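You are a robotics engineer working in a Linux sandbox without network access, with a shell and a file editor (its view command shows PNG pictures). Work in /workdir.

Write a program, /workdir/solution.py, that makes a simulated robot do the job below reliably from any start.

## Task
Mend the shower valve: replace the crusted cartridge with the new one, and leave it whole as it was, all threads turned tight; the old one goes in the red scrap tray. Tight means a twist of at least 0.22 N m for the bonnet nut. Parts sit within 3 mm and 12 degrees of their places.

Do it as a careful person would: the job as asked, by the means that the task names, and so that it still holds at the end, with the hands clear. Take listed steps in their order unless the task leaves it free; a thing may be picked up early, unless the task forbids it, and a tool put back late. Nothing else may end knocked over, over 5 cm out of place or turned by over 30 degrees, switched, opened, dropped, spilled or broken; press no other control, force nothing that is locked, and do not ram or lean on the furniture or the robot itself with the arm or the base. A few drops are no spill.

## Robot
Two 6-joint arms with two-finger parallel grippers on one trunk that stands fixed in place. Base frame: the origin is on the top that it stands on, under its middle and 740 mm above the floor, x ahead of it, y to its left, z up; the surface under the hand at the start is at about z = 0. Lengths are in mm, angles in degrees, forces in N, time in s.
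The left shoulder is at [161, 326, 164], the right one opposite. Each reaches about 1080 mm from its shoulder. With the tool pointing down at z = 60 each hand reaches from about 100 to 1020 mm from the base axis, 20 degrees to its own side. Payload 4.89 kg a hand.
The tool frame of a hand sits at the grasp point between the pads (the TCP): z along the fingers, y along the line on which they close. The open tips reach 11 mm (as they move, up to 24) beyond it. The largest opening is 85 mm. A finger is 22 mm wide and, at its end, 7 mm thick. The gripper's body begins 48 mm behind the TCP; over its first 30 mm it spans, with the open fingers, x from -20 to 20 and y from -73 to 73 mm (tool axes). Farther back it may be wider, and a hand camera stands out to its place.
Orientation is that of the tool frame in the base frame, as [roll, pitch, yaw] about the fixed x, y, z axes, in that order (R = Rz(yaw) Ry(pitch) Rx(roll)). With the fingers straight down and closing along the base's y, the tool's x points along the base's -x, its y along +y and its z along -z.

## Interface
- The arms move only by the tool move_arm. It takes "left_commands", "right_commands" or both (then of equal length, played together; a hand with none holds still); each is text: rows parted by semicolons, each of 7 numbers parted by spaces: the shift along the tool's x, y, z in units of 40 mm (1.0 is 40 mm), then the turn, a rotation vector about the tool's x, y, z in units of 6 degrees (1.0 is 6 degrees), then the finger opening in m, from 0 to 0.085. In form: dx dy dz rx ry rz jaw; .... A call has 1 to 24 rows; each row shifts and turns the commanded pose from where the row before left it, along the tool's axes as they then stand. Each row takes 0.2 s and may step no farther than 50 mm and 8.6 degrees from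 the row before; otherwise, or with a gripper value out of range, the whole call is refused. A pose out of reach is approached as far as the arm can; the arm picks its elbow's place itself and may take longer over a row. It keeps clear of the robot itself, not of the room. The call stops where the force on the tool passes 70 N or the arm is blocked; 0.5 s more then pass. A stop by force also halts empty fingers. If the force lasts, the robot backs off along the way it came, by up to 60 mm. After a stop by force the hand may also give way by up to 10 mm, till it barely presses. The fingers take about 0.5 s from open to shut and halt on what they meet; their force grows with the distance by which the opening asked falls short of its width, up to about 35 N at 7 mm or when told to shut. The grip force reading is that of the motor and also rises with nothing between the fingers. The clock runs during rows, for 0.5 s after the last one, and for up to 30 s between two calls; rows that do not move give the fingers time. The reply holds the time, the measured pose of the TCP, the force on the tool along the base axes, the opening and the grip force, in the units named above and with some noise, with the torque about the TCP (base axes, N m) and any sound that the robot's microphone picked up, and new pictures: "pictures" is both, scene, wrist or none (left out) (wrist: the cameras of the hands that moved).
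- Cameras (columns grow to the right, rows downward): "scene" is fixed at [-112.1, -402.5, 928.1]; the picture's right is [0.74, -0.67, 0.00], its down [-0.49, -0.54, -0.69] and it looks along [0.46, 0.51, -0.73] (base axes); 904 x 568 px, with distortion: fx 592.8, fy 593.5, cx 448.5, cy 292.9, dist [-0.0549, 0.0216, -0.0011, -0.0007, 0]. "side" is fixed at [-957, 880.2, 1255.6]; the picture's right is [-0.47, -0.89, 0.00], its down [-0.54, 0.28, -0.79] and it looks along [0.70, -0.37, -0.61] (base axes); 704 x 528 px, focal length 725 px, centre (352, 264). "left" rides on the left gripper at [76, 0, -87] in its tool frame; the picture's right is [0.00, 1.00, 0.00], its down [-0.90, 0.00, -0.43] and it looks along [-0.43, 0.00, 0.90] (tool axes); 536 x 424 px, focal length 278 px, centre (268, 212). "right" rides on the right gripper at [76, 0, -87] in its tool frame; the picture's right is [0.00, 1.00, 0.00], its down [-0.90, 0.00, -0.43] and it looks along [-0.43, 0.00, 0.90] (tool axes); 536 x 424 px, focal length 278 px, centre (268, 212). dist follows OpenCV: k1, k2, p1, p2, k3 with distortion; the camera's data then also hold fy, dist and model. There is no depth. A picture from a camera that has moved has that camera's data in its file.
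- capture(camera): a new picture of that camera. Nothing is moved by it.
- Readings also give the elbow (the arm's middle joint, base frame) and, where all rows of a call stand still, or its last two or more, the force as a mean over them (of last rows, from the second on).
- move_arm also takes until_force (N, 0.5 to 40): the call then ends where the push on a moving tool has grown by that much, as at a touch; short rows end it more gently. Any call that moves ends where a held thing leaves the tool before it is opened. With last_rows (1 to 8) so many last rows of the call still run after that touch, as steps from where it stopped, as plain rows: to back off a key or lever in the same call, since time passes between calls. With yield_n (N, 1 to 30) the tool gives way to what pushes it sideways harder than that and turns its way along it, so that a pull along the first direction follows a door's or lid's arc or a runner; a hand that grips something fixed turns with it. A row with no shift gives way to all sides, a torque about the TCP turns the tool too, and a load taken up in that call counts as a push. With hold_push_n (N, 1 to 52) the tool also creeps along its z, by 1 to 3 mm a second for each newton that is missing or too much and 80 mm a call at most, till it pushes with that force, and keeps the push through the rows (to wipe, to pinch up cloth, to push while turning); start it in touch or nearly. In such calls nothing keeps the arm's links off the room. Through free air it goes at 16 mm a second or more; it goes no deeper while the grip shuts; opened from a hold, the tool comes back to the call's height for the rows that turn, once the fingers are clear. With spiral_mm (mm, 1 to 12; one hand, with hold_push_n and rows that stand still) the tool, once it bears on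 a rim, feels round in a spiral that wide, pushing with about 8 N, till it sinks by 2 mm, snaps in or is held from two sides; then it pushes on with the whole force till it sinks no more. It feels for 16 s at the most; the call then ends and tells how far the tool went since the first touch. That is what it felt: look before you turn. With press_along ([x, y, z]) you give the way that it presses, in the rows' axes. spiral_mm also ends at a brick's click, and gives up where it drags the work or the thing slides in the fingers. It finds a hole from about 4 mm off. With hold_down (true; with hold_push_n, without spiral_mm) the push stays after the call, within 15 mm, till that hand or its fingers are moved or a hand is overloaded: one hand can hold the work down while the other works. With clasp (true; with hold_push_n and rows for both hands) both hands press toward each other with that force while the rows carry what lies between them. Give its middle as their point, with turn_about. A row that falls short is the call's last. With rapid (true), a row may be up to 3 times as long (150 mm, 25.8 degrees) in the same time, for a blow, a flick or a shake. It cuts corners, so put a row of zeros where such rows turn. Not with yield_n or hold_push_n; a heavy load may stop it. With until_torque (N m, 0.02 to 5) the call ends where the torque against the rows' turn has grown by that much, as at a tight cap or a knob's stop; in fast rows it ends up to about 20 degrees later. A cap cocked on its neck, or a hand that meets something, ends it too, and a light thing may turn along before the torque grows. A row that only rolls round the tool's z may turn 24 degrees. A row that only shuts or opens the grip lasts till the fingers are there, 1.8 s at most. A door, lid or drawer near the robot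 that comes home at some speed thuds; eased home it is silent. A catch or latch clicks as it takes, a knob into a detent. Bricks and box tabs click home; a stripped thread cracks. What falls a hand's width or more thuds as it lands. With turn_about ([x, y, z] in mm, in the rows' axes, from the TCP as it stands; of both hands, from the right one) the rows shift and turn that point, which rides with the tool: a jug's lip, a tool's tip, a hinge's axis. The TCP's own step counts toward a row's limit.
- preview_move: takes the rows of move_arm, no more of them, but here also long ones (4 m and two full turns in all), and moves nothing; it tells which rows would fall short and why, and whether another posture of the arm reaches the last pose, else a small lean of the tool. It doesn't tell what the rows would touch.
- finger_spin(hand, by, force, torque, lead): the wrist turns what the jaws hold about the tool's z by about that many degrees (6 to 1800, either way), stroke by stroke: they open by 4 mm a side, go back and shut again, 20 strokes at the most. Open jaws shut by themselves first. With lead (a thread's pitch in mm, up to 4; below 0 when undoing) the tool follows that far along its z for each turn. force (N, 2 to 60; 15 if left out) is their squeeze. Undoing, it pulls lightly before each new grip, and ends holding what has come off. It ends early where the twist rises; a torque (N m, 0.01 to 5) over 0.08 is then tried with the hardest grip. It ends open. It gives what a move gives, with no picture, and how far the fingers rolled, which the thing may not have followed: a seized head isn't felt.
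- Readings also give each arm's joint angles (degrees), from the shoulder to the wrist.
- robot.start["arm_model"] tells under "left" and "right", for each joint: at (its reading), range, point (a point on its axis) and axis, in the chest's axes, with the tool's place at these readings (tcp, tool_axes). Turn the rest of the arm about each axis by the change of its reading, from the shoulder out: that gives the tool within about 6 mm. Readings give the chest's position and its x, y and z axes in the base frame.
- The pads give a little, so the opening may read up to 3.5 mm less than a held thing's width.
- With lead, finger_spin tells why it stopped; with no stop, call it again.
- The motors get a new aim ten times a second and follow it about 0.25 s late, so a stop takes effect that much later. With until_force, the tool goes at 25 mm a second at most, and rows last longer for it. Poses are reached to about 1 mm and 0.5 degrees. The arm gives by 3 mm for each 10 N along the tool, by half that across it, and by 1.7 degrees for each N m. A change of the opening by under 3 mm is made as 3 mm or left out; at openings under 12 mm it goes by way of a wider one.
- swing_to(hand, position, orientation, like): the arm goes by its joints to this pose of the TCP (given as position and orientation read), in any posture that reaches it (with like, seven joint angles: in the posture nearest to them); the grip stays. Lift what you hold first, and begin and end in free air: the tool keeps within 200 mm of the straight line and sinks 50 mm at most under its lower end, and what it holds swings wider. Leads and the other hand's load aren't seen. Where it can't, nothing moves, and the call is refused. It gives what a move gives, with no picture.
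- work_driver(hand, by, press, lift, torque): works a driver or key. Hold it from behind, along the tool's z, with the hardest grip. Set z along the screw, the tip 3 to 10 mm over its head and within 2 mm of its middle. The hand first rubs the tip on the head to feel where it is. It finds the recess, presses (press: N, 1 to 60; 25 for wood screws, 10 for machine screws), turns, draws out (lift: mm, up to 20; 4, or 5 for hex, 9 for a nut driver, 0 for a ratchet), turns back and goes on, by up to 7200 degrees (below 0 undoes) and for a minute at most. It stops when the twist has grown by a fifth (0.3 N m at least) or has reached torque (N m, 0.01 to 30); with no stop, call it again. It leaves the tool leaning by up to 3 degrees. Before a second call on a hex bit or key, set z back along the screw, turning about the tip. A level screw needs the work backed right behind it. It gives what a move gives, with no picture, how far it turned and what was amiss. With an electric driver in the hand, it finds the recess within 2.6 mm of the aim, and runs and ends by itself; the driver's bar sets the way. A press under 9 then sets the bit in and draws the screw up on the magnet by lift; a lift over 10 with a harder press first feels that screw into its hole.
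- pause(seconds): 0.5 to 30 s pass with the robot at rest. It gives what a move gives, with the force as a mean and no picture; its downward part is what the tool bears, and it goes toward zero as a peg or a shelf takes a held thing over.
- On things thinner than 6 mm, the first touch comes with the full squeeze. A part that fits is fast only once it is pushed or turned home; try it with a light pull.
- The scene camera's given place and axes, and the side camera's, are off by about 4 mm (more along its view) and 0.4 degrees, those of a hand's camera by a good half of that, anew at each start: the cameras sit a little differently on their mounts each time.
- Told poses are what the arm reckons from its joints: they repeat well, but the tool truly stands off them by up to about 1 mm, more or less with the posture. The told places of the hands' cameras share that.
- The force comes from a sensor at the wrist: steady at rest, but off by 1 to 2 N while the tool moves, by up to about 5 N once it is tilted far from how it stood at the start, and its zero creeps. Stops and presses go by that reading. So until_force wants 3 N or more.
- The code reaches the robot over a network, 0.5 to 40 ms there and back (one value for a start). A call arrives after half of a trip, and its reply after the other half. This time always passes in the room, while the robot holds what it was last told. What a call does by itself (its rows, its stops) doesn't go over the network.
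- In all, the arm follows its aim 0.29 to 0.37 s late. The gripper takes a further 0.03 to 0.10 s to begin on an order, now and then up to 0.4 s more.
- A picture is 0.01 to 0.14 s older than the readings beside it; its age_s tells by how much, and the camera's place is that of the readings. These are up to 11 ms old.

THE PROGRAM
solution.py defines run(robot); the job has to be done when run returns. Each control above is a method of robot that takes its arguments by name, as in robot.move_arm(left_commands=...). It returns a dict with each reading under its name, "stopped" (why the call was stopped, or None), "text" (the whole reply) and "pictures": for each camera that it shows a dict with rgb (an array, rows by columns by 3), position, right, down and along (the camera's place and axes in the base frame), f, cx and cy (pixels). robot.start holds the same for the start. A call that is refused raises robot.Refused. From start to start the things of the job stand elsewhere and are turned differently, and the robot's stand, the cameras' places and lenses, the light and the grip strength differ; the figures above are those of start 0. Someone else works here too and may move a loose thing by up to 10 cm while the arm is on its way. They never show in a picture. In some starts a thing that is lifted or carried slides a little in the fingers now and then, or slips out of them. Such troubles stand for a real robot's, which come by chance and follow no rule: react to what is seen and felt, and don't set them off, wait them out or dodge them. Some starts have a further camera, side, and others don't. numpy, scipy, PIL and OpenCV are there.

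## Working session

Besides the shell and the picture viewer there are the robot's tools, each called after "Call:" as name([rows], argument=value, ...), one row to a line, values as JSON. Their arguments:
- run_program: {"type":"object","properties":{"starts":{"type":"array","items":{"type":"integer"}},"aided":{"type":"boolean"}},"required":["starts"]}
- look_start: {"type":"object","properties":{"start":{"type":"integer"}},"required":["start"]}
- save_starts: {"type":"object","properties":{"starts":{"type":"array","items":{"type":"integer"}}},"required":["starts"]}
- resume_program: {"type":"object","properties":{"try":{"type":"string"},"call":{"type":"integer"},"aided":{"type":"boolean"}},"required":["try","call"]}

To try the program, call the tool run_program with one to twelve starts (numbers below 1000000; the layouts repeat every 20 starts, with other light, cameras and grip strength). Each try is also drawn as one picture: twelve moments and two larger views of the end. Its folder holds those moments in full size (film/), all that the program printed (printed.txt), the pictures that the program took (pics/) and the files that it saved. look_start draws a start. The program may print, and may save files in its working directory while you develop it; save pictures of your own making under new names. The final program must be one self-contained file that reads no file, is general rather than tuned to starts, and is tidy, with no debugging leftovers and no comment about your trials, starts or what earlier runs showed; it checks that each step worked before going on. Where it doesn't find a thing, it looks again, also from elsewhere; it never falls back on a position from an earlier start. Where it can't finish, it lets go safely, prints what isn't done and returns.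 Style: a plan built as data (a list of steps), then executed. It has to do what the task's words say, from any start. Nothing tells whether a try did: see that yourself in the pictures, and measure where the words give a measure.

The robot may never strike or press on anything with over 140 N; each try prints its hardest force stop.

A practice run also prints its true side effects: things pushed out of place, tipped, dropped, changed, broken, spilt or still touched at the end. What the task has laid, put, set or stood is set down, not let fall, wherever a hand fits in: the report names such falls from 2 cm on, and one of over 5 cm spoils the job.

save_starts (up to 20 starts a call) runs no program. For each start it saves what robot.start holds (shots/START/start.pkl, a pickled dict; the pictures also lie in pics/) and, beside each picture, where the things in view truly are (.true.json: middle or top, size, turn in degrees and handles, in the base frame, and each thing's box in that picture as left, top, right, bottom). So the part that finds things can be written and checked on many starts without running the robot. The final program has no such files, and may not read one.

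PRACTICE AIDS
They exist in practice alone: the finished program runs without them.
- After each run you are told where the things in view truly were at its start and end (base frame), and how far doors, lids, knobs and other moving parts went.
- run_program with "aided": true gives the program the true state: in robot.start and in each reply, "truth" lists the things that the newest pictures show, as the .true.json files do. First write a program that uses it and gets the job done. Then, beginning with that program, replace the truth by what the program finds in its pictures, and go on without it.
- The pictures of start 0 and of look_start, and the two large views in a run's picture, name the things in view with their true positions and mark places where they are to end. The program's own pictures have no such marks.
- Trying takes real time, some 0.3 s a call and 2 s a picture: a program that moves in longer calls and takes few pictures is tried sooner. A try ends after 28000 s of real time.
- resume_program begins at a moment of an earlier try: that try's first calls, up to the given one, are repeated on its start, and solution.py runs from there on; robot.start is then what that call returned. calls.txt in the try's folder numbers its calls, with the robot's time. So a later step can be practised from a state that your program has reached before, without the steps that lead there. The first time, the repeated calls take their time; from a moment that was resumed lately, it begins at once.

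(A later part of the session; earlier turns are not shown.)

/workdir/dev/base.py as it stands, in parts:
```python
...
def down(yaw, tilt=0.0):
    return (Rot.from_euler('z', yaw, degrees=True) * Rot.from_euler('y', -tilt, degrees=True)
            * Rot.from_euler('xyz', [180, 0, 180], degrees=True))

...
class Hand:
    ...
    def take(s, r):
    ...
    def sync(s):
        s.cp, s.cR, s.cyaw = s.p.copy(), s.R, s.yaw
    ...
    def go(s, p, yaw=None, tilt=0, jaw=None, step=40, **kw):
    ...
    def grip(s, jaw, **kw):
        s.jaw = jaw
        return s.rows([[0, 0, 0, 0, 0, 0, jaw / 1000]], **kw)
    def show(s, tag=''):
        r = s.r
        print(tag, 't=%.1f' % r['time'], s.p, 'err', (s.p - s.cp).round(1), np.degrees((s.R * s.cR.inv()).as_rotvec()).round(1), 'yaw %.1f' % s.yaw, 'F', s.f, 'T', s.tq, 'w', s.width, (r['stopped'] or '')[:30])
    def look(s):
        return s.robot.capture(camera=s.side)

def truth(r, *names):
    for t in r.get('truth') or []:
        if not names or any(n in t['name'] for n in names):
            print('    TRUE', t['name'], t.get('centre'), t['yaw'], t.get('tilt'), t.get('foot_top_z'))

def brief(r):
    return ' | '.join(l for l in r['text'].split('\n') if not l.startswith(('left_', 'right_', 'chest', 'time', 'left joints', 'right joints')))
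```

```bash
cd /workdir && d=$(ls -d runs/* | tail -1); echo $d; cat $d/printed.txt | cut -c1-220 | head -28;  tail -3 $d/calls.txt
```

```text
runs/008_start4
 t=229.5 [325.6 -23.7  59.6] err [0.1 0.1 0.6] [ 0.2 -0.1  0.3] yaw 152.3 F [ 0.6 -0.3  1. ] T [0.01 0.08 0.01] w 50.4 
grip t=230.7 [325.7 -23.6  59.8] err [0.2 0.2 0.8] [ 0.1 -0.2  0.3] yaw 152.3 F [ 0.2 -0.3  1. ] T [-0.02  0.05  0.  ] w 34.7 
    TRUE new cartridge [324.0, -23.0, 41.0] 62.0 0 [0.0, 82.0]
 t=237.2 [309.2 190.1 129.9] err [-0.8  0.1 -0.1] [ 0.  -0.2  0.4] yaw 0.4 F [ 0.1 -0.3 -0.1] T [ 0.03  0.05 -0.02] w 34.7 
    TRUE new cartridge [310.0, 190.0, 111.0] -90.0 0 [70.0, 152.0]
 t=238.4 [308.3 190.2 124.7] err [0. 0. 0.] [0. 0. 0.] yaw 0.4 F [-2.1  0.1  0.3] T [-0.04  0.2  -0.04] w 34.7 stopped in row 1 (right hand):
    TRUE new cartridge [310.0, 190.0, 106.0] -90.0 0 [65.0, 147.0]
   play [1, 0, 0] 1.5 [-1.4 -0.1  0.7] [-11.2   0.4   3.5]
   play [1, 0, 0] 3 [-1.   0.   0.6] [-15.4  -1.5   2.6]
   play [-1, 0, 0] 1.5 [-1.5  0.1  0. ] [-5.2 -0.7  0.7]
   play [-1, 0, 0] 3 [-1.8  0.2 -0.2] [-1.4 -0.4  0.3]
   play [0, 1, 0] 1.5 [-1.3  0.6 -0.3] [-8.5 -5.1  1.2]
   play [0, 1, 0] 3 [-1.6  0.8 -0.7] [-7.1 -7.3  1.4]
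   play [0, -1, 0] 1.5 [-1.5 -0.3 -0.3] [-7.4  1.8 -0.7]
   play [0, -1, 0] 3 [-1.5 -1.1 -0.3] [-7.9  6.7 -0.1]
   turn 3 2.8 [-7.8 -1.1 -0.5] [ 0.03  0.3  -0.03]
   turn 6 5.1 [-8.4  0.6  0.9] [-0.05  0.23 -0.28]
   turn 9 7.9 [-7.7  0.1  1.1] [-0.1  0.2 -0.6]
   turn 0 -0.1 [-5.8  1.4 -0.9] [0.03 0.22 0.05]
   turn -3 -2.8 [-6.3 -0.7  0.8] [-0.02  0.17  0.19]
   turn -6 -4.8 [-5.8 -4.2  1.9] [-0.11  0.09  0.69]
   turn -9 -7.8 [-4.4 -3.5 -0.9] [ 0.03 -0.02  0.64]
   turn 0 -0.4 [-4.5 -1.3 -0.2] [-0.03  0.23  0.  ]
 t=256.6 [309.7 189.7  96.4] err [0. 0. 0.] [0. 0. 0.] yaw -0.3 F [-0.7 -0.2  1.3] T [0.04 0.04 0.01] w 34.7 stopped in row 1 (right hand):
    TRUE new cartridge [309.0, 190.0, 78.0] -89.0 2 [36.0, 119.0]
    TRUE new cartridge [308.0, 190.0, 77.0] -89.0 0 [36.0, 118.0]
grip t=265.0 [ 402.9 -259.8   26.1] err [ 1.9  0.2 -0.9] [-0.1 -0.   0.2] yaw 0.2 F [ 0.4 -0.6  0.3] T [0.05 0.08 0.02] w 53.6 
 t=273.0 [310.8 190.3  99.1] err [ 0.8  0.3 -0.9] [ 0.1 -0.2  0.1] yaw 0.1 F [ 0.2  0.1 -0.9] T [-0.01  0.05  0.  ] w 53.6 
128 337.2 s capture
129 384.0 s finger_spin
130 384.0 s capture
```

```bash
cd /workdir && cat >> dev/base.py <<'EOF'

def settle(R, p, yaw, n=3, **kw):
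    p = np.array(p, float)
    R.go(p, yaw, **kw)
    for k in range(n):
        R.sync()
        if np.linalg.norm(R.p - p) < 0.3 and (R.R * down(yaw).inv()).magnitude() < 0.003: break
        R.go(p, yaw)
        print('      settle', k, (R.p - p).round(1), np.degrees((R.R * down(yaw).inv()).as_rotvec()).round(2))
def play(R, p, yaw, turn=False):
    p = np.array(p, float)
    for d in ([1,0,0],[-1,0,0],[0,1,0],[0,-1,0]):
        for k in (3,):
            R.go(p + k * np.array(d), yaw); print('   play', d, k, (R.p - p).round(1), R.f)
        R.go(p, yaw)
    if turn:
        for k in (3, 6, 0, -3, -6, 0):
            R.go(p, yaw + k); print('   turn', k, round(R.yaw - yaw, 1), R.f, R.tq)
EOF
cat dev/base.py > solution.py && cat >> solution.py <<'EOF'

def run(robot):
    L, R = Hand(robot, 'left'), Hand(robot, 'right')
    y = R.yaw
    settle(R, [310, 190, 82], y, jaw=68)
    R.grip(0); R.show('grip')
    for k in (1, 2, 3, 4, 6, 8):
        R.go([310, 190, 82], y - k); R.take(robot.pause(seconds=0.6)); print('twist', k, round(y - R.yaw, 1), R.tq, brief(R.r))
        if abs(R.tq[2]) > 0.6: break
    truth(R.look(), 'nut')
    R.grip(85); R.go([310, 190, 170], 0)
    R.go([481, -229, 170], 0)
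    settle(R, [481, -229, 60], 0)
    R.go([481, -229, 34], 0); R.grip(0); R.show('grip')
    R.go([481, -229, 175], 0)
    R.go([310, 190, 175], 0)
    settle(R, [310, 190, 130], 0)
    R.go([310, 190, 110], 0, until_force=6, pictures='wrist'); R.show(); truth(R.r, 'sleeve')
    play(R, [310, 190, 110], 0)
    R.go([310, 190, 78], 0, until_force=6, pictures='wrist'); R.show(); truth(R.r, 'sleeve')
    R.grip(85); R.go([310, 190, 170], 0, pictures='wrist'); truth(R.r, 'sleeve')
    R.go([400, -150, 170], 0)
    settle(R, [400, -150, 60], 0, jaw=60)
    R.go([400, -150, 24], 0); R.grip(0, pictures='wrist'); R.show('grip'); truth(R.r, 'handle')
    R.go([400, -150, 175], 0, pictures='wrist'); truth(R.r, 'handle')
    R.go([310, 190, 175], 0, pictures='wrist'); truth(R.r, 'handle')
    settle(R, [310, 190, 148], 0)
    R.go([310, 190, 132], 0, until_force=6, pictures='wrist'); R.show(); truth(R.r, 'handle')
    play(R, [310, 190, 132], 0, True)
    R.go([310, 190, 112], 0, until_force=6, pictures='wrist'); R.show(); truth(R.r, 'handle'); print(brief(R.r))
    R.go(R.p, 0, hold_push_n=20, pictures='wrist'); R.show(); truth(R.r, 'handle'); print(brief(R.r))
    R.grip(70); R.go([310, 190, 170], 0, pictures='wrist'); truth(R.r, 'handle')
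EOF
```

```text
(no output)
```

Call:
resume_program(try="008_start4", call=129, aided=true)

```text
start 4: the program ran to its end; ended at 462 s after 70 calls; force stops 0; side effects: shower cartridge old was dropped, not set down; picture: runs/009_start4/film.png
truly, at the start (base frame, mm): new cartridge middle [324.0, -23.0, 41.0], turned 62.0 degrees; lever handle middle [282.0, 190.0, 113.0], turned -90.0 degrees; trim sleeve middle [310.0, 190.0, 72.0], turned -90.0 degrees; red scrap tray top [329.0, 474.0, 4.0], turned -103.0 degrees; leaflet middle [525.0, 131.0, 133.0], turned -101.0 degrees; green coil middle [510.0, 730.0, 14.0], turned -173.0 degrees; scrap tray middle [329.0, 474.0, 15.0], turned -103.0 degrees
truly, at the end (base frame, mm): lever handle middle [282.0, 190.0, 113.0], turned -90.0 degrees; trim sleeve middle [310.0, 190.0, 73.0], turned -90.0 degrees; crusted cartridge middle [373.0, 363.0, 19.0], turned -62.0 degrees; red scrap tray top [329.0, 474.0, 4.0], turned -103.0 degrees; leaflet middle [525.0, 131.0, 133.0], turned -101.0 degrees; scrap tray middle [329.0, 474.0, 15.0], turned -103.0 degrees; green coil middle [510.0, 730.0, 14.0], turned -173.0 degrees
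  TRUE trim sleeve [309.0, 190.0, 97.0] -90.0 0 [75.0, 119.0]
   play [1, 0, 0] 3 [ 1.6  0.  -0.8] [-3.6  0.3 -1.2]
   play [-1, 0, 0] 3 [-0.5 -0.6  0. ] [ 7.   0.  -0.9]
   play [0, 1, 0] 3 [ 0.4  0.9 -0.6] [ 1.9 -4.   0.8]
   play [0, -1, 0] 3 [ 0.1 -1.3  0. ] [ 1.2  8.8 -1.8]
 t=425.3 [310.3 189.8  85.7] err [0. 0. 0.] [0. 0. 0.] yaw 0.1 F [0.2 0.3 1.3] T [-0.02  0.    0.  ] w 59.6 stopped in row 1 (right hand):
    TRUE trim sleeve [310.0, 190.0, 73.0] -90.0 0 [51.0, 96.0]
    TRUE trim sleeve [310.0, 190.0, 73.0] -90.0 0 [51.0, 95.0]
      settle 0 [-0.1  0.8  0.1] [0.1 0.1 0.1]
      settle 1 [ 0.6 -0.1  0. ] [-0.3 -0.3 -0.4]
      settle 2 [-0.9  0.1  0.1] [0.1 0.1 0.1]
grip t=436.4 [ 399.2 -149.7   24.7] err [-0.8  0.3  0.7] [-0.   0.1  0.1] yaw 0.1 F [0.3 0.2 0.7] T [-0.03  0.03  0.  ] w 35.6 
    TRUE lever handle [372.0, -150.0, 16.0] -90.0 0 [0.0, 32.0]
    TRUE lever handle [373.0, -150.0, 167.0] -90.0 0 [151.0, 183.0]
    TRUE lever handle [281.0, 189.0, 168.0] -90.0 0 [151.0, 184.0]
      settle 0 [0.5 0.2 0.1] [0.1 0.1 0.1]
      settle 1 [-0.3 -0.5  0.8] [0.1 0.1 0.1]
      settle 2 [ 0.4  0.1 -0.7] [-0.3 -0.3  0.1]
 t=445.0 [309.6 190.5 141.4] err [0. 0. 0.] [0. 0. 0.] yaw 0.1 F [-1.   0.   0.8] T [ 0.02  0.14 -0.01] w 35.6 stopped in row 1 (right hand):
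    TRUE lever handle [283.0, 191.0, 133.0] -90.0 0 [116.0, 149.0]
   play [1, 0, 0] 3 [0.4 0.4 9.2] [-11.7  -1.6  18.1]
   play [-1, 0, 0] 3 [-1.3 -0.2  0.4] [ 4.3  0.5 -1.3]
   play [0, 1, 0] 3 [-0.3  0.8  0.4] [-2.3 -7.1 -0.6]
   play [0, -1, 0] 3 [-0.4 -0.7  0.7] [-1.9  9.3 -2. ]
   turn 3 2.7 [-2.9  1.6 -0.5] [-0.04  0.12 -0.01]
   turn 6 5.7 [-4.4 -0.4 -1.7] [ 0.    0.19 -0.01]
   turn 0 -0.1 [-3.3 -0.5 -0.2] [-0.11  0.15 -0.03]
   turn -3 -3.1 [-4.4 -0.1 -1.4] [-0.03  0.18  0.02]
   turn -6 -5.9 [-4.2 -0.3  0.1] [-0.01  0.18  0.  ]
   turn 0 -0.5 [-1.7  0.6 -0.9] [0.01 0.13 0.01]
 t=458.0 [309.5 189.4 122.7] err [0. 0. 0.] [0. 0. 0.] yaw -0.5 F [ 0.  -0.2  0.8] T [0.04 0.09 0.01] w 35.6 stopped in row 1 (right hand):
    TRUE lever handle [283.0, 190.0, 114.0] -91.0 1 [98.0, 131.0]
stopped in row 1 (right hand): the force on the tool changed by as much as was asked; the commanded pose now lies on the row's line, as far along as the tool got
 t=458.8 [309.4 189.6 122.5] err [0. 0. 0.] [0. 0. 0.] yaw 0.1 F [-5.5 -2.6 11.8] T [-0.05  0.2  -0.01] w 35.6 
    TRUE lever handle [283.0, 190.0, 114.0] -90.0 0 [98.0, 130.0]

    TRUE lever handle [282.0, 190.0, 113.0] -90.0 3 [95.0, 131.0]
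```

```bash
cd /workdir && d=$(ls -d runs/* | tail -1); echo $d; cat $d/printed.txt | cut -c1-220 | head -36;  tail -1 $d/calls.txt
```

```text
runs/009_start4
      settle 0 [ 0.4  0.5 -0.6] [-0. -0. -0.]
      settle 1 [-0.1 -0.5  0.6] [ 0.09 -0.04 -0.  ]
      settle 2 [-0.5 -0.3 -0.6] [-0. -0. -0.]
grip t=389.0 [310.5 190.2  81.5] err [ 0.5  0.2 -0.5] [-0.1  0.  -0.3] yaw 65.4 F [ 3.7 -3.2  0.5] T [0.21 0.54 0.31] w 52.0 
twist 1 0.7 [ 0.23  0.47 -0.15] 
twist 2 1.1 [0.41 0.37 0.04] 
twist 3 1.9 [-0.59 -0.66  0.51] 
twist 4 2.7 [0.26 0.49 1.13] 
    TRUE bonnet nut [310.0, 190.0, 71.0] 139.0 0 [55.0, 87.0]
      settle 0 [ 0.2  0.  -0.7] [ 0.2  0.2 -0. ]
      settle 1 [ 0.  -0.1  0.3] [-0.1 -0.1 -0. ]
      settle 2 [ 0.  -0.1  0.3] [-0.1 -0.1 -0. ]
grip t=409.7 [ 480.9 -228.9   34. ] err [-0.1  0.1  0. ] [-0.2 -0.1 -0. ] yaw -0.0 F [0.2 0.1 1.1] T [-0.02  0.03  0.01] w 59.6 
 t=416.7 [310.  189.7 109.7] err [ 0.  -0.3 -0.3] [-0.1 -0.1 -0. ] yaw -0.0 F [0.8 0.3 0.1] T [-0.05  0.11  0.01] w 59.6 
    TRUE trim sleeve [309.0, 190.0, 97.0] -90.0 0 [75.0, 119.0]
   play [1, 0, 0] 3 [ 1.6  0.  -0.8] [-3.6  0.3 -1.2]
   play [-1, 0, 0] 3 [-0.5 -0.6  0. ] [ 7.   0.  -0.9]
   play [0, 1, 0] 3 [ 0.4  0.9 -0.6] [ 1.9 -4.   0.8]
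   play [0, -1, 0] 3 [ 0.1 -1.3  0. ] [ 1.2  8.8 -1.8]
 t=425.3 [310.3 189.8  85.7] err [0. 0. 0.] [0. 0. 0.] yaw 0.1 F [0.2 0.3 1.3] T [-0.02  0.    0.  ] w 59.6 stopped in row 1 (right hand):
    TRUE trim sleeve [310.0, 190.0, 73.0] -90.0 0 [51.0, 96.0]
    TRUE trim sleeve [310.0, 190.0, 73.0] -90.0 0 [51.0, 95.0]
      settle 0 [-0.1  0.8  0.1] [0.1 0.1 0.1]
      settle 1 [ 0.6 -0.1  0. ] [-0.3 -0.3 -0.4]
      settle 2 [-0.9  0.1  0.1] [0.1 0.1 0.1]
grip t=436.4 [ 399.2 -149.7   24.7] err [-0.8  0.3  0.7] [-0.   0.1  0.1] yaw 0.1 F [0.3 0.2 0.7] T [-0.03  0.03  0.  ] w 35.6 
    TRUE lever handle [372.0, -150.0, 16.0] -90.0 0 [0.0, 32.0]
    TRUE lever handle [373.0, -150.0, 167.0] -90.0 0 [151.0, 183.0]
    TRUE lever handle [281.0, 189.0, 168.0] -90.0 0 [151.0, 184.0]
      settle 0 [0.5 0.2 0.1] [0.1 0.1 0.1]
      settle 1 [-0.3 -0.5  0.8] [0.1 0.1 0.1]
      settle 2 [ 0.4  0.1 -0.7] [-0.3 -0.3  0.1]
 t=445.0 [309.6 190.5 141.4] err [0. 0. 0.] [0. 0. 0.] yaw 0.1 F [-1.   0.   0.8] T [ 0.02  0.14 -0.01] w 35.6 stopped in row 1 (right hand):
    TRUE lever handle [283.0, 191.0, 133.0] -90.0 0 [116.0, 149.0]
   play [1, 0, 0] 3 [0.4 0.4 9.2] [-11.7  -1.6  18.1]
   play [-1, 0, 0] 3 [-1.3 -0.2  0.4] [ 4.3  0.5 -1.3]
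199 461.7 s move_arm
```

```bash
cd /workdir && python3 - <<'EOF'
from PIL import Image
import glob
def c(f,box,s=4): return Image.open(f).crop(box).resize(((box[2]-box[0])*s,(box[3]-box[1])*s),Image.BICUBIC)
print(sorted(glob.glob('runs/008_start4/pics/*.png')))
f8=sorted(glob.glob('runs/008_start4/pics/*right.png'))
ims=[c('runs/007_start4/pics/095_right.png',(224,165,324,290),5),c('runs/002_start4/pics/018_right.png',(224,155,324,280),5),c(f8[1],(210,180,340,360),4),c('runs/007_start4/pics/088_right.png',(200,45,340,185),4),c('runs/005_start4/pics/089_right.png',(190,40,360,225),3),c('runs/007_start4/pics/085_right.png',(165,90,245,195),5)]
W=Image.new('RGB',(1600,1290))
for i,p in zip(ims,[(0,0),(510,0),(1020,0),(0,725),(570,725),(1100,725)]): W.paste(i,p)
W.save('dev/a.png')
EOF
```

```text
['runs/008_start4/pics/096_right.png', 'runs/008_start4/pics/100_right.png', 'runs/008_start4/pics/103_right.png', 'runs/008_start4/pics/104_right.png', 'runs/008_start4/pics/127_right.png', 'runs/008_start4/pics/129_right.png', 'runs/008_start4/pics/136_right.png', 'runs/008_start4/pics/137_right.png', 'runs/008_start4/pics/155_right.png', 'runs/008_start4/pics/158_right.png']
```

View /workdir/dev/a.png

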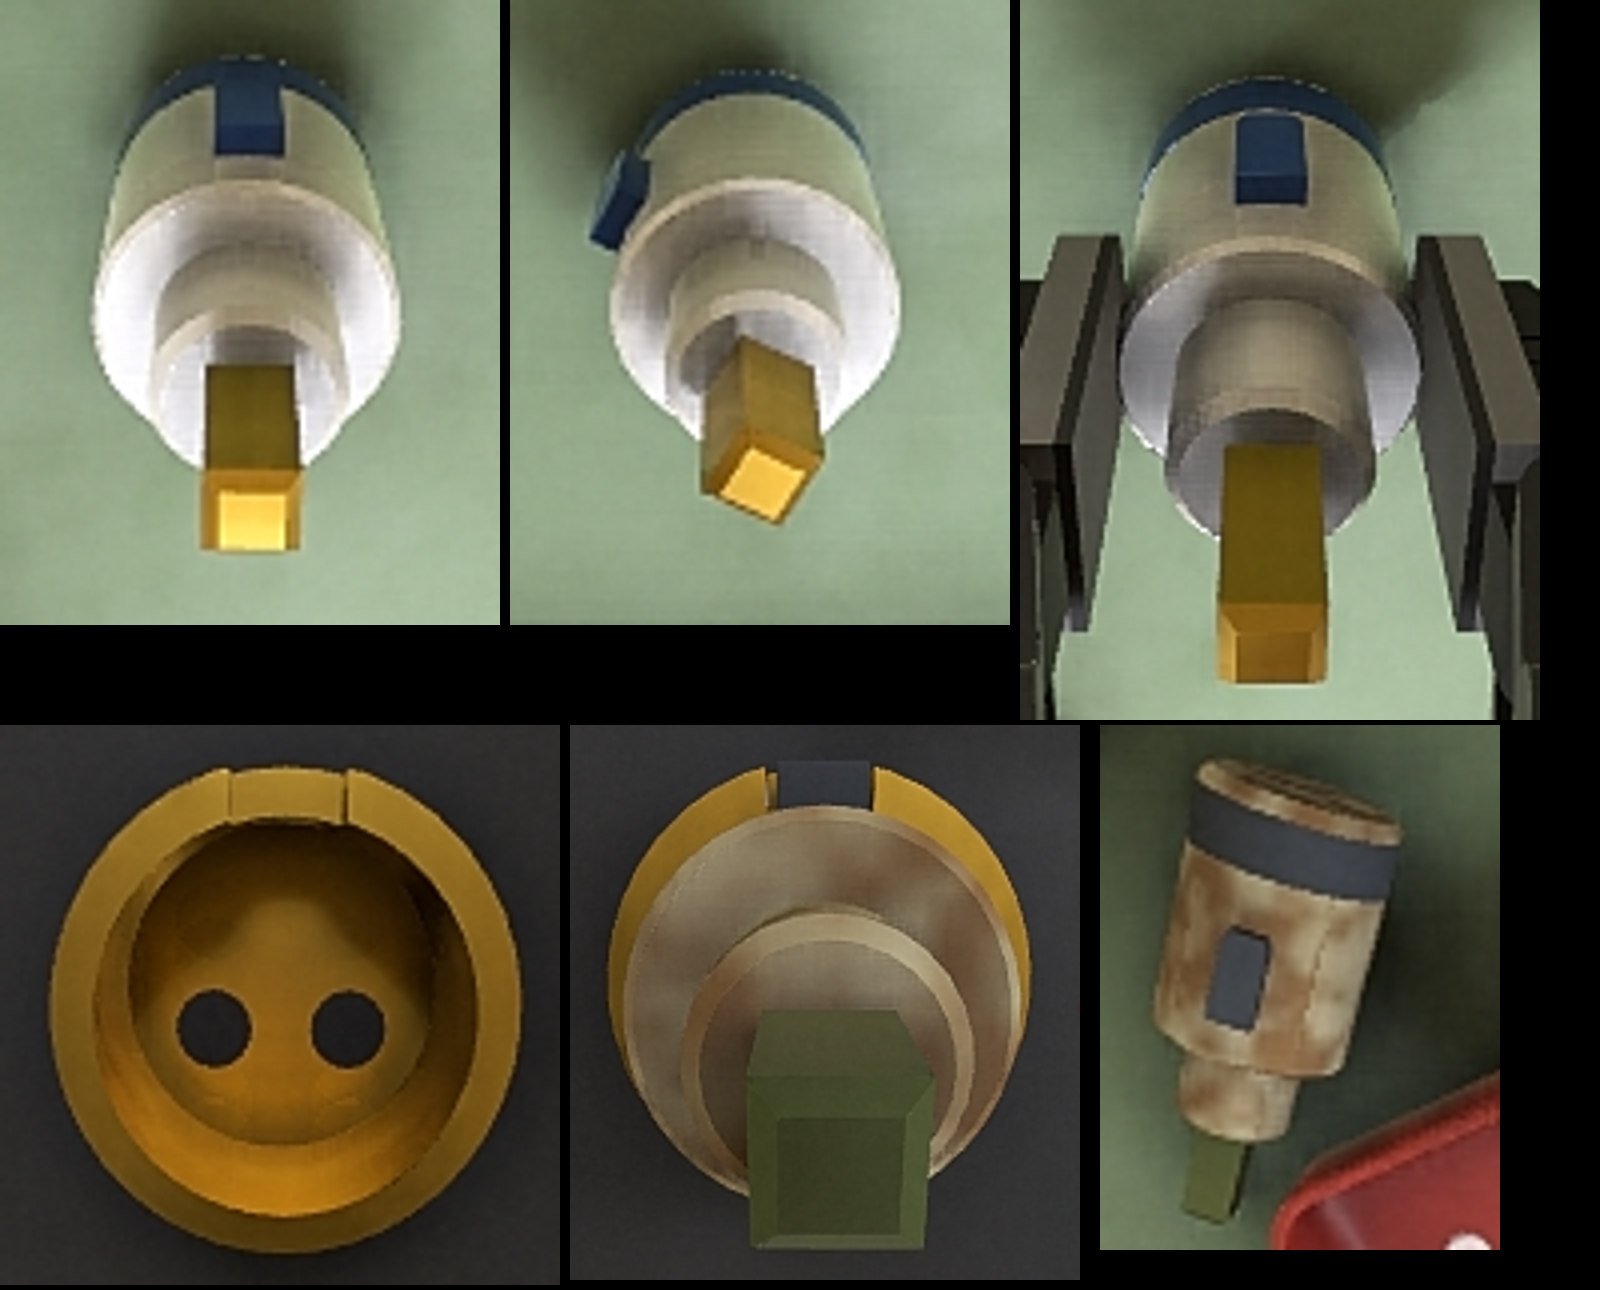

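```bash
cd /workdir && cat > dev/meas.py <<'EOF'
import json, glob, numpy as np, cv2
from scipy.optimize import least_squares
from scipy.spatial.transform import Rotation as Rot
def load(f):
    j=json.load(open(f[:-4]+'.json')); j['rgb']=cv2.imread(f)[:,:,::-1].copy(); j['file']=f; return j
def proj(pic,P,m):
    A=np.array([pic['right'],pic['down'],pic['along']]); 
    c=Rot.from_rotvec(np.radians(m[3:6])).apply((np.atleast_2d(P)-pic['position'])@A.T-m[:3])
    return c[:,:2]/c[:,2:]*pic['f']+[pic['cx']-.5,pic['cy']-.5]
def back(pic,uv,m,z=None,plane=None):
    A=np.array([pic['right'],pic['down'],pic['along']])
    d=Rot.from_rotvec(np.radians(m[3:6])).inv().apply([(uv[0]-pic['cx']+.5)/pic['f'],(uv[1]-pic['cy']+.5)/pic['f'],1])@A
    C=pic['position']+m[:3]@A
    ax,val=(2,z) if z is not None else plane
    return C+d*(val-C[ax])/d[ax]
def edges(pic,P,T,m,w):
    img=cv2.GaussianBlur(pic['rgb'].astype(np.float32),(0,0),.7)
    u=proj(pic,P,m); t=proj(pic,P+.1*T,m)-u; t/=np.linalg.norm(t,axis=1)[:,None]; n=t[:,::-1]*[1,-1]
    s=np.arange(-w-.5,w+.51,.25); g=u[:,None]+s[None,:,None]*n[:,None]
    pr=sum(cv2.remap(img,(g[...,0]+k*t[:,None,0]).astype('f4'),(g[...,1]+k*t[:,None,1]).astype('f4'),cv2.INTER_CUBIC) for k in(-1,0,1))/3
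    d=np.linalg.norm(pr[:,4:]-pr[:,:-4],axis=2); s=s[2:-2]; k=d.argmax(1)
    ok=(d.max(1)>8)&(k>0)&(k<len(s)-1)&(u[:,0]>6)&(u[:,0]<530)&(u[:,1]>6)&((u[:,1]<235)|((abs(u[:,0]-268)<30)&(u[:,1]<380)))
    k=k.clip(1,len(s)-2); i=np.arange(len(u)); a,b,c=d[i,k-1],d[i,k],d[i,k+1]
    off=s[k]+.25*.5*(a-c)/np.minimum(a-2*b+c,-1e-6)
    return u+off[:,None]*n,n,ok
def circ(r,z,n=72,c=(0,0)):
    a=np.linspace(0,2*np.pi,n,endpoint=False); return np.c_[c[0]+r*np.cos(a),c[1]+r*np.sin(a),a*0+z],np.c_[-np.sin(a),np.cos(a),a*0]
def seg(a,b,n=20):
    a,b=np.array(a,float),np.array(b,float); t=(np.arange(n)+.5)/n; return a+t[:,None]*(b-a),np.tile((b-a)/np.linalg.norm(b-a),(n,1))
def cat(*L): return np.vstack([l[0] for l in L]),np.vstack([l[1] for l in L])
if __name__=='__main__':
    F=['runs/007_start4/pics/%03d_right.png'%k for k in (65,79,82,87,88,89,90,94)]+['runs/002_start4/pics/016_right.png','runs/002_start4/pics/018_right.png','runs/005_start4/pics/060_right.png','runs/005_start4/pics/064_right.png','runs/005_start4/pics/088_right.png']
    pics=[load(f) for f in F]
    m=np.zeros(6)
    print(back(pics[0],(80,65),m,12),back(pics[0],(466,64),m,12),back(pics[0],(176,200),m,50),back(pics[0],(370,200),m,50))
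    def model(x):
        vx,vy,yaw,r,zp,bx0,bx1,by,zb=x[6:]
        P,T=cat(circ(r,zp),seg((-bx0,-by,zb),(-bx0,by,zb)),seg((bx1,-by,zb),(bx1,by,zb)),seg((-bx0,by,zb),(bx1,by,zb)),seg((-bx0,-by,zb),(bx1,-by,zb)))
        R=Rot.from_euler('z',yaw,degrees=True); return R.apply(P)+[vx,vy,0],R.apply(T)
    x=np.r_[np.zeros(6),310,190,0,56,50,90,75,120,12]
    for w in (14,10,6,3,2,2):
        P,T=model(x); M=[edges(p,P,T,x[:6],w) for p in pics]
        def res(x):
            P,T=model(x)
            return np.concatenate([((proj(p,P,x[:6])-q)*n).sum(1)[ok] for p,(q,n,ok) in zip(pics,M)]+[[(x[10]-50)*100]])
        o=least_squares(res,x,loss='cauchy',f_scale=w/8); x=o.x
        print(w,x.round(2),np.median(abs(o.fun)).round(3))
    np.save('dev/m4.npy',x[:6])
EOF
python3 dev/meas.py
```

```text
[224.81156297  75.09251744  12.        ] [224.66591491 313.36549625  12.        ] [299.29802596 135.08734773  50.        ] [299.51861396 253.11072181  50.        ]
14 [-1.7300e+00  1.7000e+00  5.3000e-01 -2.6000e-01  1.2000e-01  3.0000e-02
  3.0999e+02  1.9129e+02  0.0000e+00  5.9870e+01  5.0000e+01  8.4880e+01
  8.4660e+01  1.1988e+02  1.2180e+01] 0.261
10 [-1.6400e+00  1.7100e+00  4.3000e-01 -2.6000e-01  1.4000e-01  3.0000e-02
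  3.0996e+02  1.9129e+02 -2.0000e-02  5.9960e+01  5.0000e+01  8.4900e+01
  8.4950e+01  1.1989e+02  1.2210e+01] 0.225
6 [-1.6000e+00  1.7100e+00  5.1000e-01 -2.6000e-01  1.5000e-01  2.0000e-02
  3.0997e+02  1.9129e+02 -3.0000e-02  5.9930e+01  5.0000e+01  8.4900e+01
  8.4950e+01  1.1989e+02  1.2140e+01] 0.207
3 [-1.5800e+00  1.7000e+00  5.8000e-01 -2.6000e-01  1.6000e-01  2.0000e-02
  3.0998e+02  1.9128e+02 -2.0000e-02  5.9900e+01  5.0000e+01  8.4890e+01
  8.4920e+01  1.1988e+02  1.2100e+01] 0.194
2 [-1.5700e+00  1.7000e+00  6.5000e-01 -2.6000e-01  1.6000e-01  1.0000e-02
  3.0999e+02  1.9128e+02 -3.0000e-02  5.9870e+01  5.0000e+01  8.4890e+01
  8.4890e+01  1.1987e+02  1.2050e+01] 0.191
2 [-1.5600e+00  1.6900e+00  6.5000e-01 -2.6000e-01  1.6000e-01  1.0000e-02
  3.0998e+02  1.9128e+02 -2.0000e-02  5.9870e+01  5.0000e+01  8.4890e+01
  8.4900e+01  1.1987e+02  1.2040e+01] 0.194
```

```bash
cd /workdir && for f in runs/007_start4/pics/{065,067,088,089,090}_right.json runs/004_start4/pics/{030,033,036,039,042}_right.json runs/002_start4/pics/{005,006,009}_left.json; do echo $f $(cat $f); done
```

```text
runs/007_start4/pics/065_right.json {"position": [233.4, 190.8, 206.2], "right": [0.0017, 1.0, 0.0004], "down": [0.9043, -0.0017, 0.4269], "along": [0.4269, -0.0004, -0.9043], "f": 278.5, "cx": 268.0, "cy": 212.0, "age_s": 0.035}
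runs/007_start4/pics/067_right.json {"position": [233.3, 190.8, 181.1], "right": [0.0012, 1.0, 0.001], "down": [0.9043, -0.0015, 0.427], "along": [0.427, 0.0004, -0.9043], "f": 278.5, "cx": 268.0, "cy": 212.0, "age_s": 0.04}
runs/007_start4/pics/088_right.json {"position": [294.3, 190.6, 175.4], "right": [-0.0077, 0.9999, 0.0091], "down": [0.9009, 0.003, 0.434], "along": [0.4339, 0.0115, -0.9009], "f": 278.5, "cx": 268.0, "cy": 212.0, "age_s": 0.028}
runs/007_start4/pics/089_right.json {"position": [310.3, 115.1, 175.2], "right": [-1.0, -0.0046, -0.0027], "down": [-0.0054, 0.8983, 0.4393], "along": [0.0004, 0.4394, -0.8983], "f": 278.5, "cx": 268.0, "cy": 212.0, "age_s": 0.054}
runs/007_start4/pics/090_right.json {"position": [385.6, 191.8, 175.6], "right": [0.0053, -1.0, -0.0047], "down": [-0.9036, -0.0068, 0.4283], "along": [-0.4283, 0.0019, -0.9036], "f": 278.5, "cx": 268.0, "cy": 212.0, "age_s": 0.046}
runs/004_start4/pics/030_right.json {"position": [234.5, 190.2, 166.4], "right": [-0.0079, 1.0, 0.0019], "down": [0.9019, 0.0063, 0.4319], "along": [0.4319, 0.0051, -0.9019], "f": 278.5, "cx": 268.0, "cy": 212.0, "age_s": 0.022}
runs/004_start4/pics/033_right.json {"position": [385.7, 191.1, 167.4], "right": [0.0026, -1.0, -0.0014], "down": [-0.902, -0.0029, 0.4317], "along": [-0.4317, 0.0002, -0.902], "f": 278.5, "cx": 268.0, "cy": 212.0, "age_s": 0.038}
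runs/004_start4/pics/036_right.json {"position": [385.7, 191.4, 168.0], "right": [0.0041, -1.0, -0.0015], "down": [-0.9028, -0.0044, 0.43], "along": [-0.43, -0.0003, -0.9028], "f": 278.5, "cx": 268.0, "cy": 212.0, "age_s": 0.033}
runs/004_start4/pics/039_right.json {"position": [385.4, 191.7, 169.5], "right": [0.0074, -1.0, -0.0001], "down": [-0.9034, -0.0068, 0.4287], "along": [-0.4287, -0.0031, -0.9034], "f": 278.5, "cx": 268.0, "cy": 212.0, "age_s": 0.047}
runs/004_start4/pics/042_right.json {"position": [385.7, 191.2, 170.7], "right": [0.005, -1.0, -0.0042], "down": [-0.9028, -0.0063, 0.43], "along": [-0.43, 0.0017, -0.9028], "f": 278.5, "cx": 268.0, "cy": 212.0, "age_s": 0.035}
runs/002_start4/pics/005_left.json {"position": [235.3, 188.6, 247.2], "right": [-0.0008, 1.0, 0.0001], "down": [0.9043, 0.0007, 0.4269], "along": [0.4269, 0.0005, -0.9043], "f": 278.5, "cx": 268.0, "cy": 212.0, "age_s": 0.044}
runs/002_start4/pics/006_left.json {"position": [311.3, 265.0, 246.4], "right": [1.0, -0.0019, 0.0017], "down": [-0.0024, -0.9027, 0.4302], "along": [0.0007, -0.4302, -0.9027], "f": 278.5, "cx": 268.0, "cy": 212.0, "age_s": 0.036}
runs/002_start4/pics/009_left.json {"position": [311.3, 112.7, 246.6], "right": [-1.0, -0.0038, 0.0023], "down": [-0.0025, 0.9014, 0.433], "along": [-0.0038, 0.433, -0.9014], "f": 278.5, "cx": 268.0, "cy": 212.0, "age_s": 0.045}
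```

```bash
cd /workdir && cat > dev/meas2.py <<'EOF'
import sys; sys.path.insert(0,'dev')
from meas import *
np.set_printoptions(precision=2,suppress=True)
m=np.load('dev/m4.npy')
def zp(box,s,org): return lambda X,Y:(box[0]+(X-org[0]+.5)/s-.5, box[1]+(Y-org[1]+.5)/s-.5)
# old cartridge seen from above, in the valve; axis (310,191.28)
p=load('runs/005_start4/pics/089_right.png'); q=zp((190,40),3,(570,725))
V=np.array([309.98,191.28,0])
print('stem top',[back(p,q(*u),m,118)-V for u in [(778,1118),(905,1118),(900,1234),(777,1232)]])
for z in (116,115.5,115): print('stem shoulder',z,[back(p,q(*u),m,z)-V for u in [(748,1076),(934,1076),(922,1248),(751,1246)]])
for z in (80,81,82,83): print('body',z,[back(p,q(*u),m,z)-V for u in [(625,1010),(1022,1010),(825,806)]])
for z in (95,96,97,98): print('neck',z,[back(p,q(*u),m,z)-V for u in [(682,1065),(974,1065),(825,912),(825,940)]])
for z in (70,72,74,76): print('key',z,[back(p,q(*u),m,z)-V for u in [(778,762),(870,762)]])
p=load('runs/007_start4/pics/088_right.png'); q=zp((200,45),4,(0,725))
for z in (65,66,67): print('boss',z,[back(p,q(*u),m,z)-V for u in [(50,1015),(521,1015),(287,1252),(95,1015),(478,1015),(229,772),(348,772)]])
# in hand, key towards the camera
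p=load('runs/008_start4/pics/100_right.png'); q=zp((210,180),4,(1020,0)); C=np.array([325.6,-23.7+1.25,0]); e=np.array([np.cos(np.radians(-28)),np.sin(np.radians(-28)),0])
A=np.array([p['right'],p['down'],p['along']]); cam=p['position']+m[:3]@A
def on(u,d):
    a=back(p,q(*u),m,0)-cam; t=((C+d*e-cam)@e)/(a@e); r=cam+t*a-C; return np.array([r@e,np.cross(e,r)[2],r[2]])
for n,u,d in [('key top outer',(1236,175),21.5),('key top outer',(1307,175),21.5),('key top inner',(1270,203),17.2),('key low',(1238,125),21.5),('key low',(1270,114),21.5),('band top',(1270,109),17.5),('band low',(1270,77),17.5),('body cham',(1270,236),17.5),('body top',(1270,250),16.7),('neck low',(1270,298),11),('neck top',(1270,408),10),('stem foot',(1226,445),4.5),('stem foot',(1320,445),4.5),('stem sh',(1218,603),4.5),('stem sh',(1327,603),4.5),('stem top',(1235,632),3.2)]: print(n,on(u,d))
EOF
python3 dev/meas2.py
python3 - <<'EOF'
from PIL import Image
import glob
def c(f,box,s=4): return Image.open('/workdir/'+f).crop(box).resize(((box[2]-box[0])*s,(box[3]-box[1])*s),Image.BICUBIC)
ims=[c('runs/004_start4/pics/011_right.png',(210,70,340,350),3),c('runs/004_start4/pics/022_right.png',(180,180,370,370),3),c('runs/005_start4/pics/057_right.png',(190,185,360,355),3),c('runs/004_start4/pics/025_right.png',(210,140,340,270),3),c('runs/003_start4/pics/025_left.png',(255,175,385,245),4)]
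W=Image.new('RGB',(1500,970))
for i,p in zip(ims,[(0,0),(400,0),(980,0),(400,580),(900,580)]): W.paste(i,p)
W.save('/workdir/dev/a.png')
EOF
```

```text
stem top [array([ -2.59,  -3.12, 118.  ]), array([ -2.57,   2.91, 118.  ]), array([  3.5 ,   2.96, 118.  ]), array([  3.36,  -3.27, 118.  ])]
stem shoulder 116 [array([ -4.12,  -4.62, 116.  ]), array([ -4.08,   4.49, 116.  ]), array([  5.26,   4.44, 116.  ]), array([  5.09,  -4.74, 116.  ])]
stem shoulder 115.5 [array([ -3.99,  -4.65, 115.5 ]), array([ -3.96,   4.57, 115.5 ]), array([  5.5 ,   4.52, 115.5 ]), array([  5.33,  -4.77, 115.5 ])]
stem shoulder 115 [array([ -3.87,  -4.68, 115.  ]), array([ -3.83,   4.65, 115.  ]), array([  5.74,   4.6 , 115.  ]), array([  5.57,  -4.8 , 115.  ])]
body 80 [array([ -1.17, -17.71,  80.  ]), array([-1.04, 17.82, 80.  ]), array([-17.31,   0.04,  80.  ])]
body 81 [array([ -1.34, -17.5 ,  81.  ]), array([-1.22, 17.56, 81.  ]), array([-17.27,   0.01,  81.  ])]
body 82 [array([ -1.51, -17.3 ,  82.  ]), array([-1.39, 17.3 , 82.  ]), array([-17.23,  -0.02,  82.  ])]
body 83 [array([ -1.68, -17.09,  83.  ]), array([-1.56, 17.04, 83.  ]), array([-17.19,  -0.05,  83.  ])]
neck 95 [array([  0.27, -10.8 ,  95.  ]), array([ 0.35, 10.8 , 95.  ]), array([-10.24,  -0.32,  95.  ]), array([-8.43, -0.3 , 95.  ])]
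neck 96 [array([  0.03, -10.66,  96.  ]), array([ 0.11, 10.59, 96.  ]), array([-10.31,  -0.35,  96.  ]), array([-8.52, -0.33, 96.  ])]
neck 97 [array([ -0.2 , -10.51,  97.  ]), array([-0.12, 10.38, 97.  ]), array([-10.37,  -0.38,  97.  ]), array([-8.62, -0.36, 97.  ])]
neck 98 [array([ -0.44, -10.37,  98.  ]), array([-0.36, 10.17, 98.  ]), array([-10.44,  -0.4 ,  98.  ]), array([-8.71, -0.39, 98.  ])]
key 70 [array([-21.25,  -3.95,  70.  ]), array([-21.23,   4.34,  70.  ])]
key 72 [array([-21.09,  -3.91,  72.  ]), array([-21.07,   4.19,  72.  ])]
key 74 [array([-20.93,  -3.87,  74.  ]), array([-20.91,   4.04,  74.  ])]
key 76 [array([-20.76,  -3.82,  76.  ]), array([-20.74,   3.89,  76.  ])]
boss 65 [array([ -0.67, -22.37,  65.  ]), array([-0.94, 22.2 , 65.  ]), array([22.63,  0.33, 65.  ]), array([ -0.7 , -18.12,  65.  ]), array([-0.91, 18.12, 65.  ]), array([-20.9 ,  -5.26,  65.  ]), array([-20.97,   5.07,  65.  ])]
boss 66 [array([ -0.79, -22.19,  66.  ]), array([-1.05, 21.98, 66.  ]), array([22.3,  0.3, 66. ]), array([ -0.82, -17.98,  66.  ]), array([-1.03, 17.94, 66.  ]), array([-20.83,  -5.24,  66.  ]), array([-20.91,   5.01,  66.  ])]
boss 67 [array([ -0.91, -22.01,  67.  ]), array([-1.17, 21.76, 67.  ]), array([21.97,  0.28, 67.  ]), array([ -0.94, -17.84,  67.  ]), array([-1.15, 17.76, 67.  ]), array([-20.77,  -5.21,  67.  ]), array([-20.84,   4.94,  67.  ])]
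key top outer [21.5   3.49 46.26]
key top outer [21.5  -3.67 46.16]
key top inner [17.2  -0.01 44.28]
key low [21.5   3.49 34.4 ]
key low [21.5  -0.06 31.42]
band top [17.5  -0.2  21.19]
band low [17.5  -0.28 11.02]
body cham [17.5   0.06 51.45]
body top [16.7   0.06 52.76]
neck low [11.   -0.01 52.57]
neck top [10.    0.11 68.1 ]
stem foot [ 4.5   4.03 66.59]
stem foot [ 4.5  -4.5  66.49]
stem sh [ 4.5   4.16 84.24]
stem sh [ 4.5  -4.18 84.15]
stem top [ 3.2   2.84 85.77]
```

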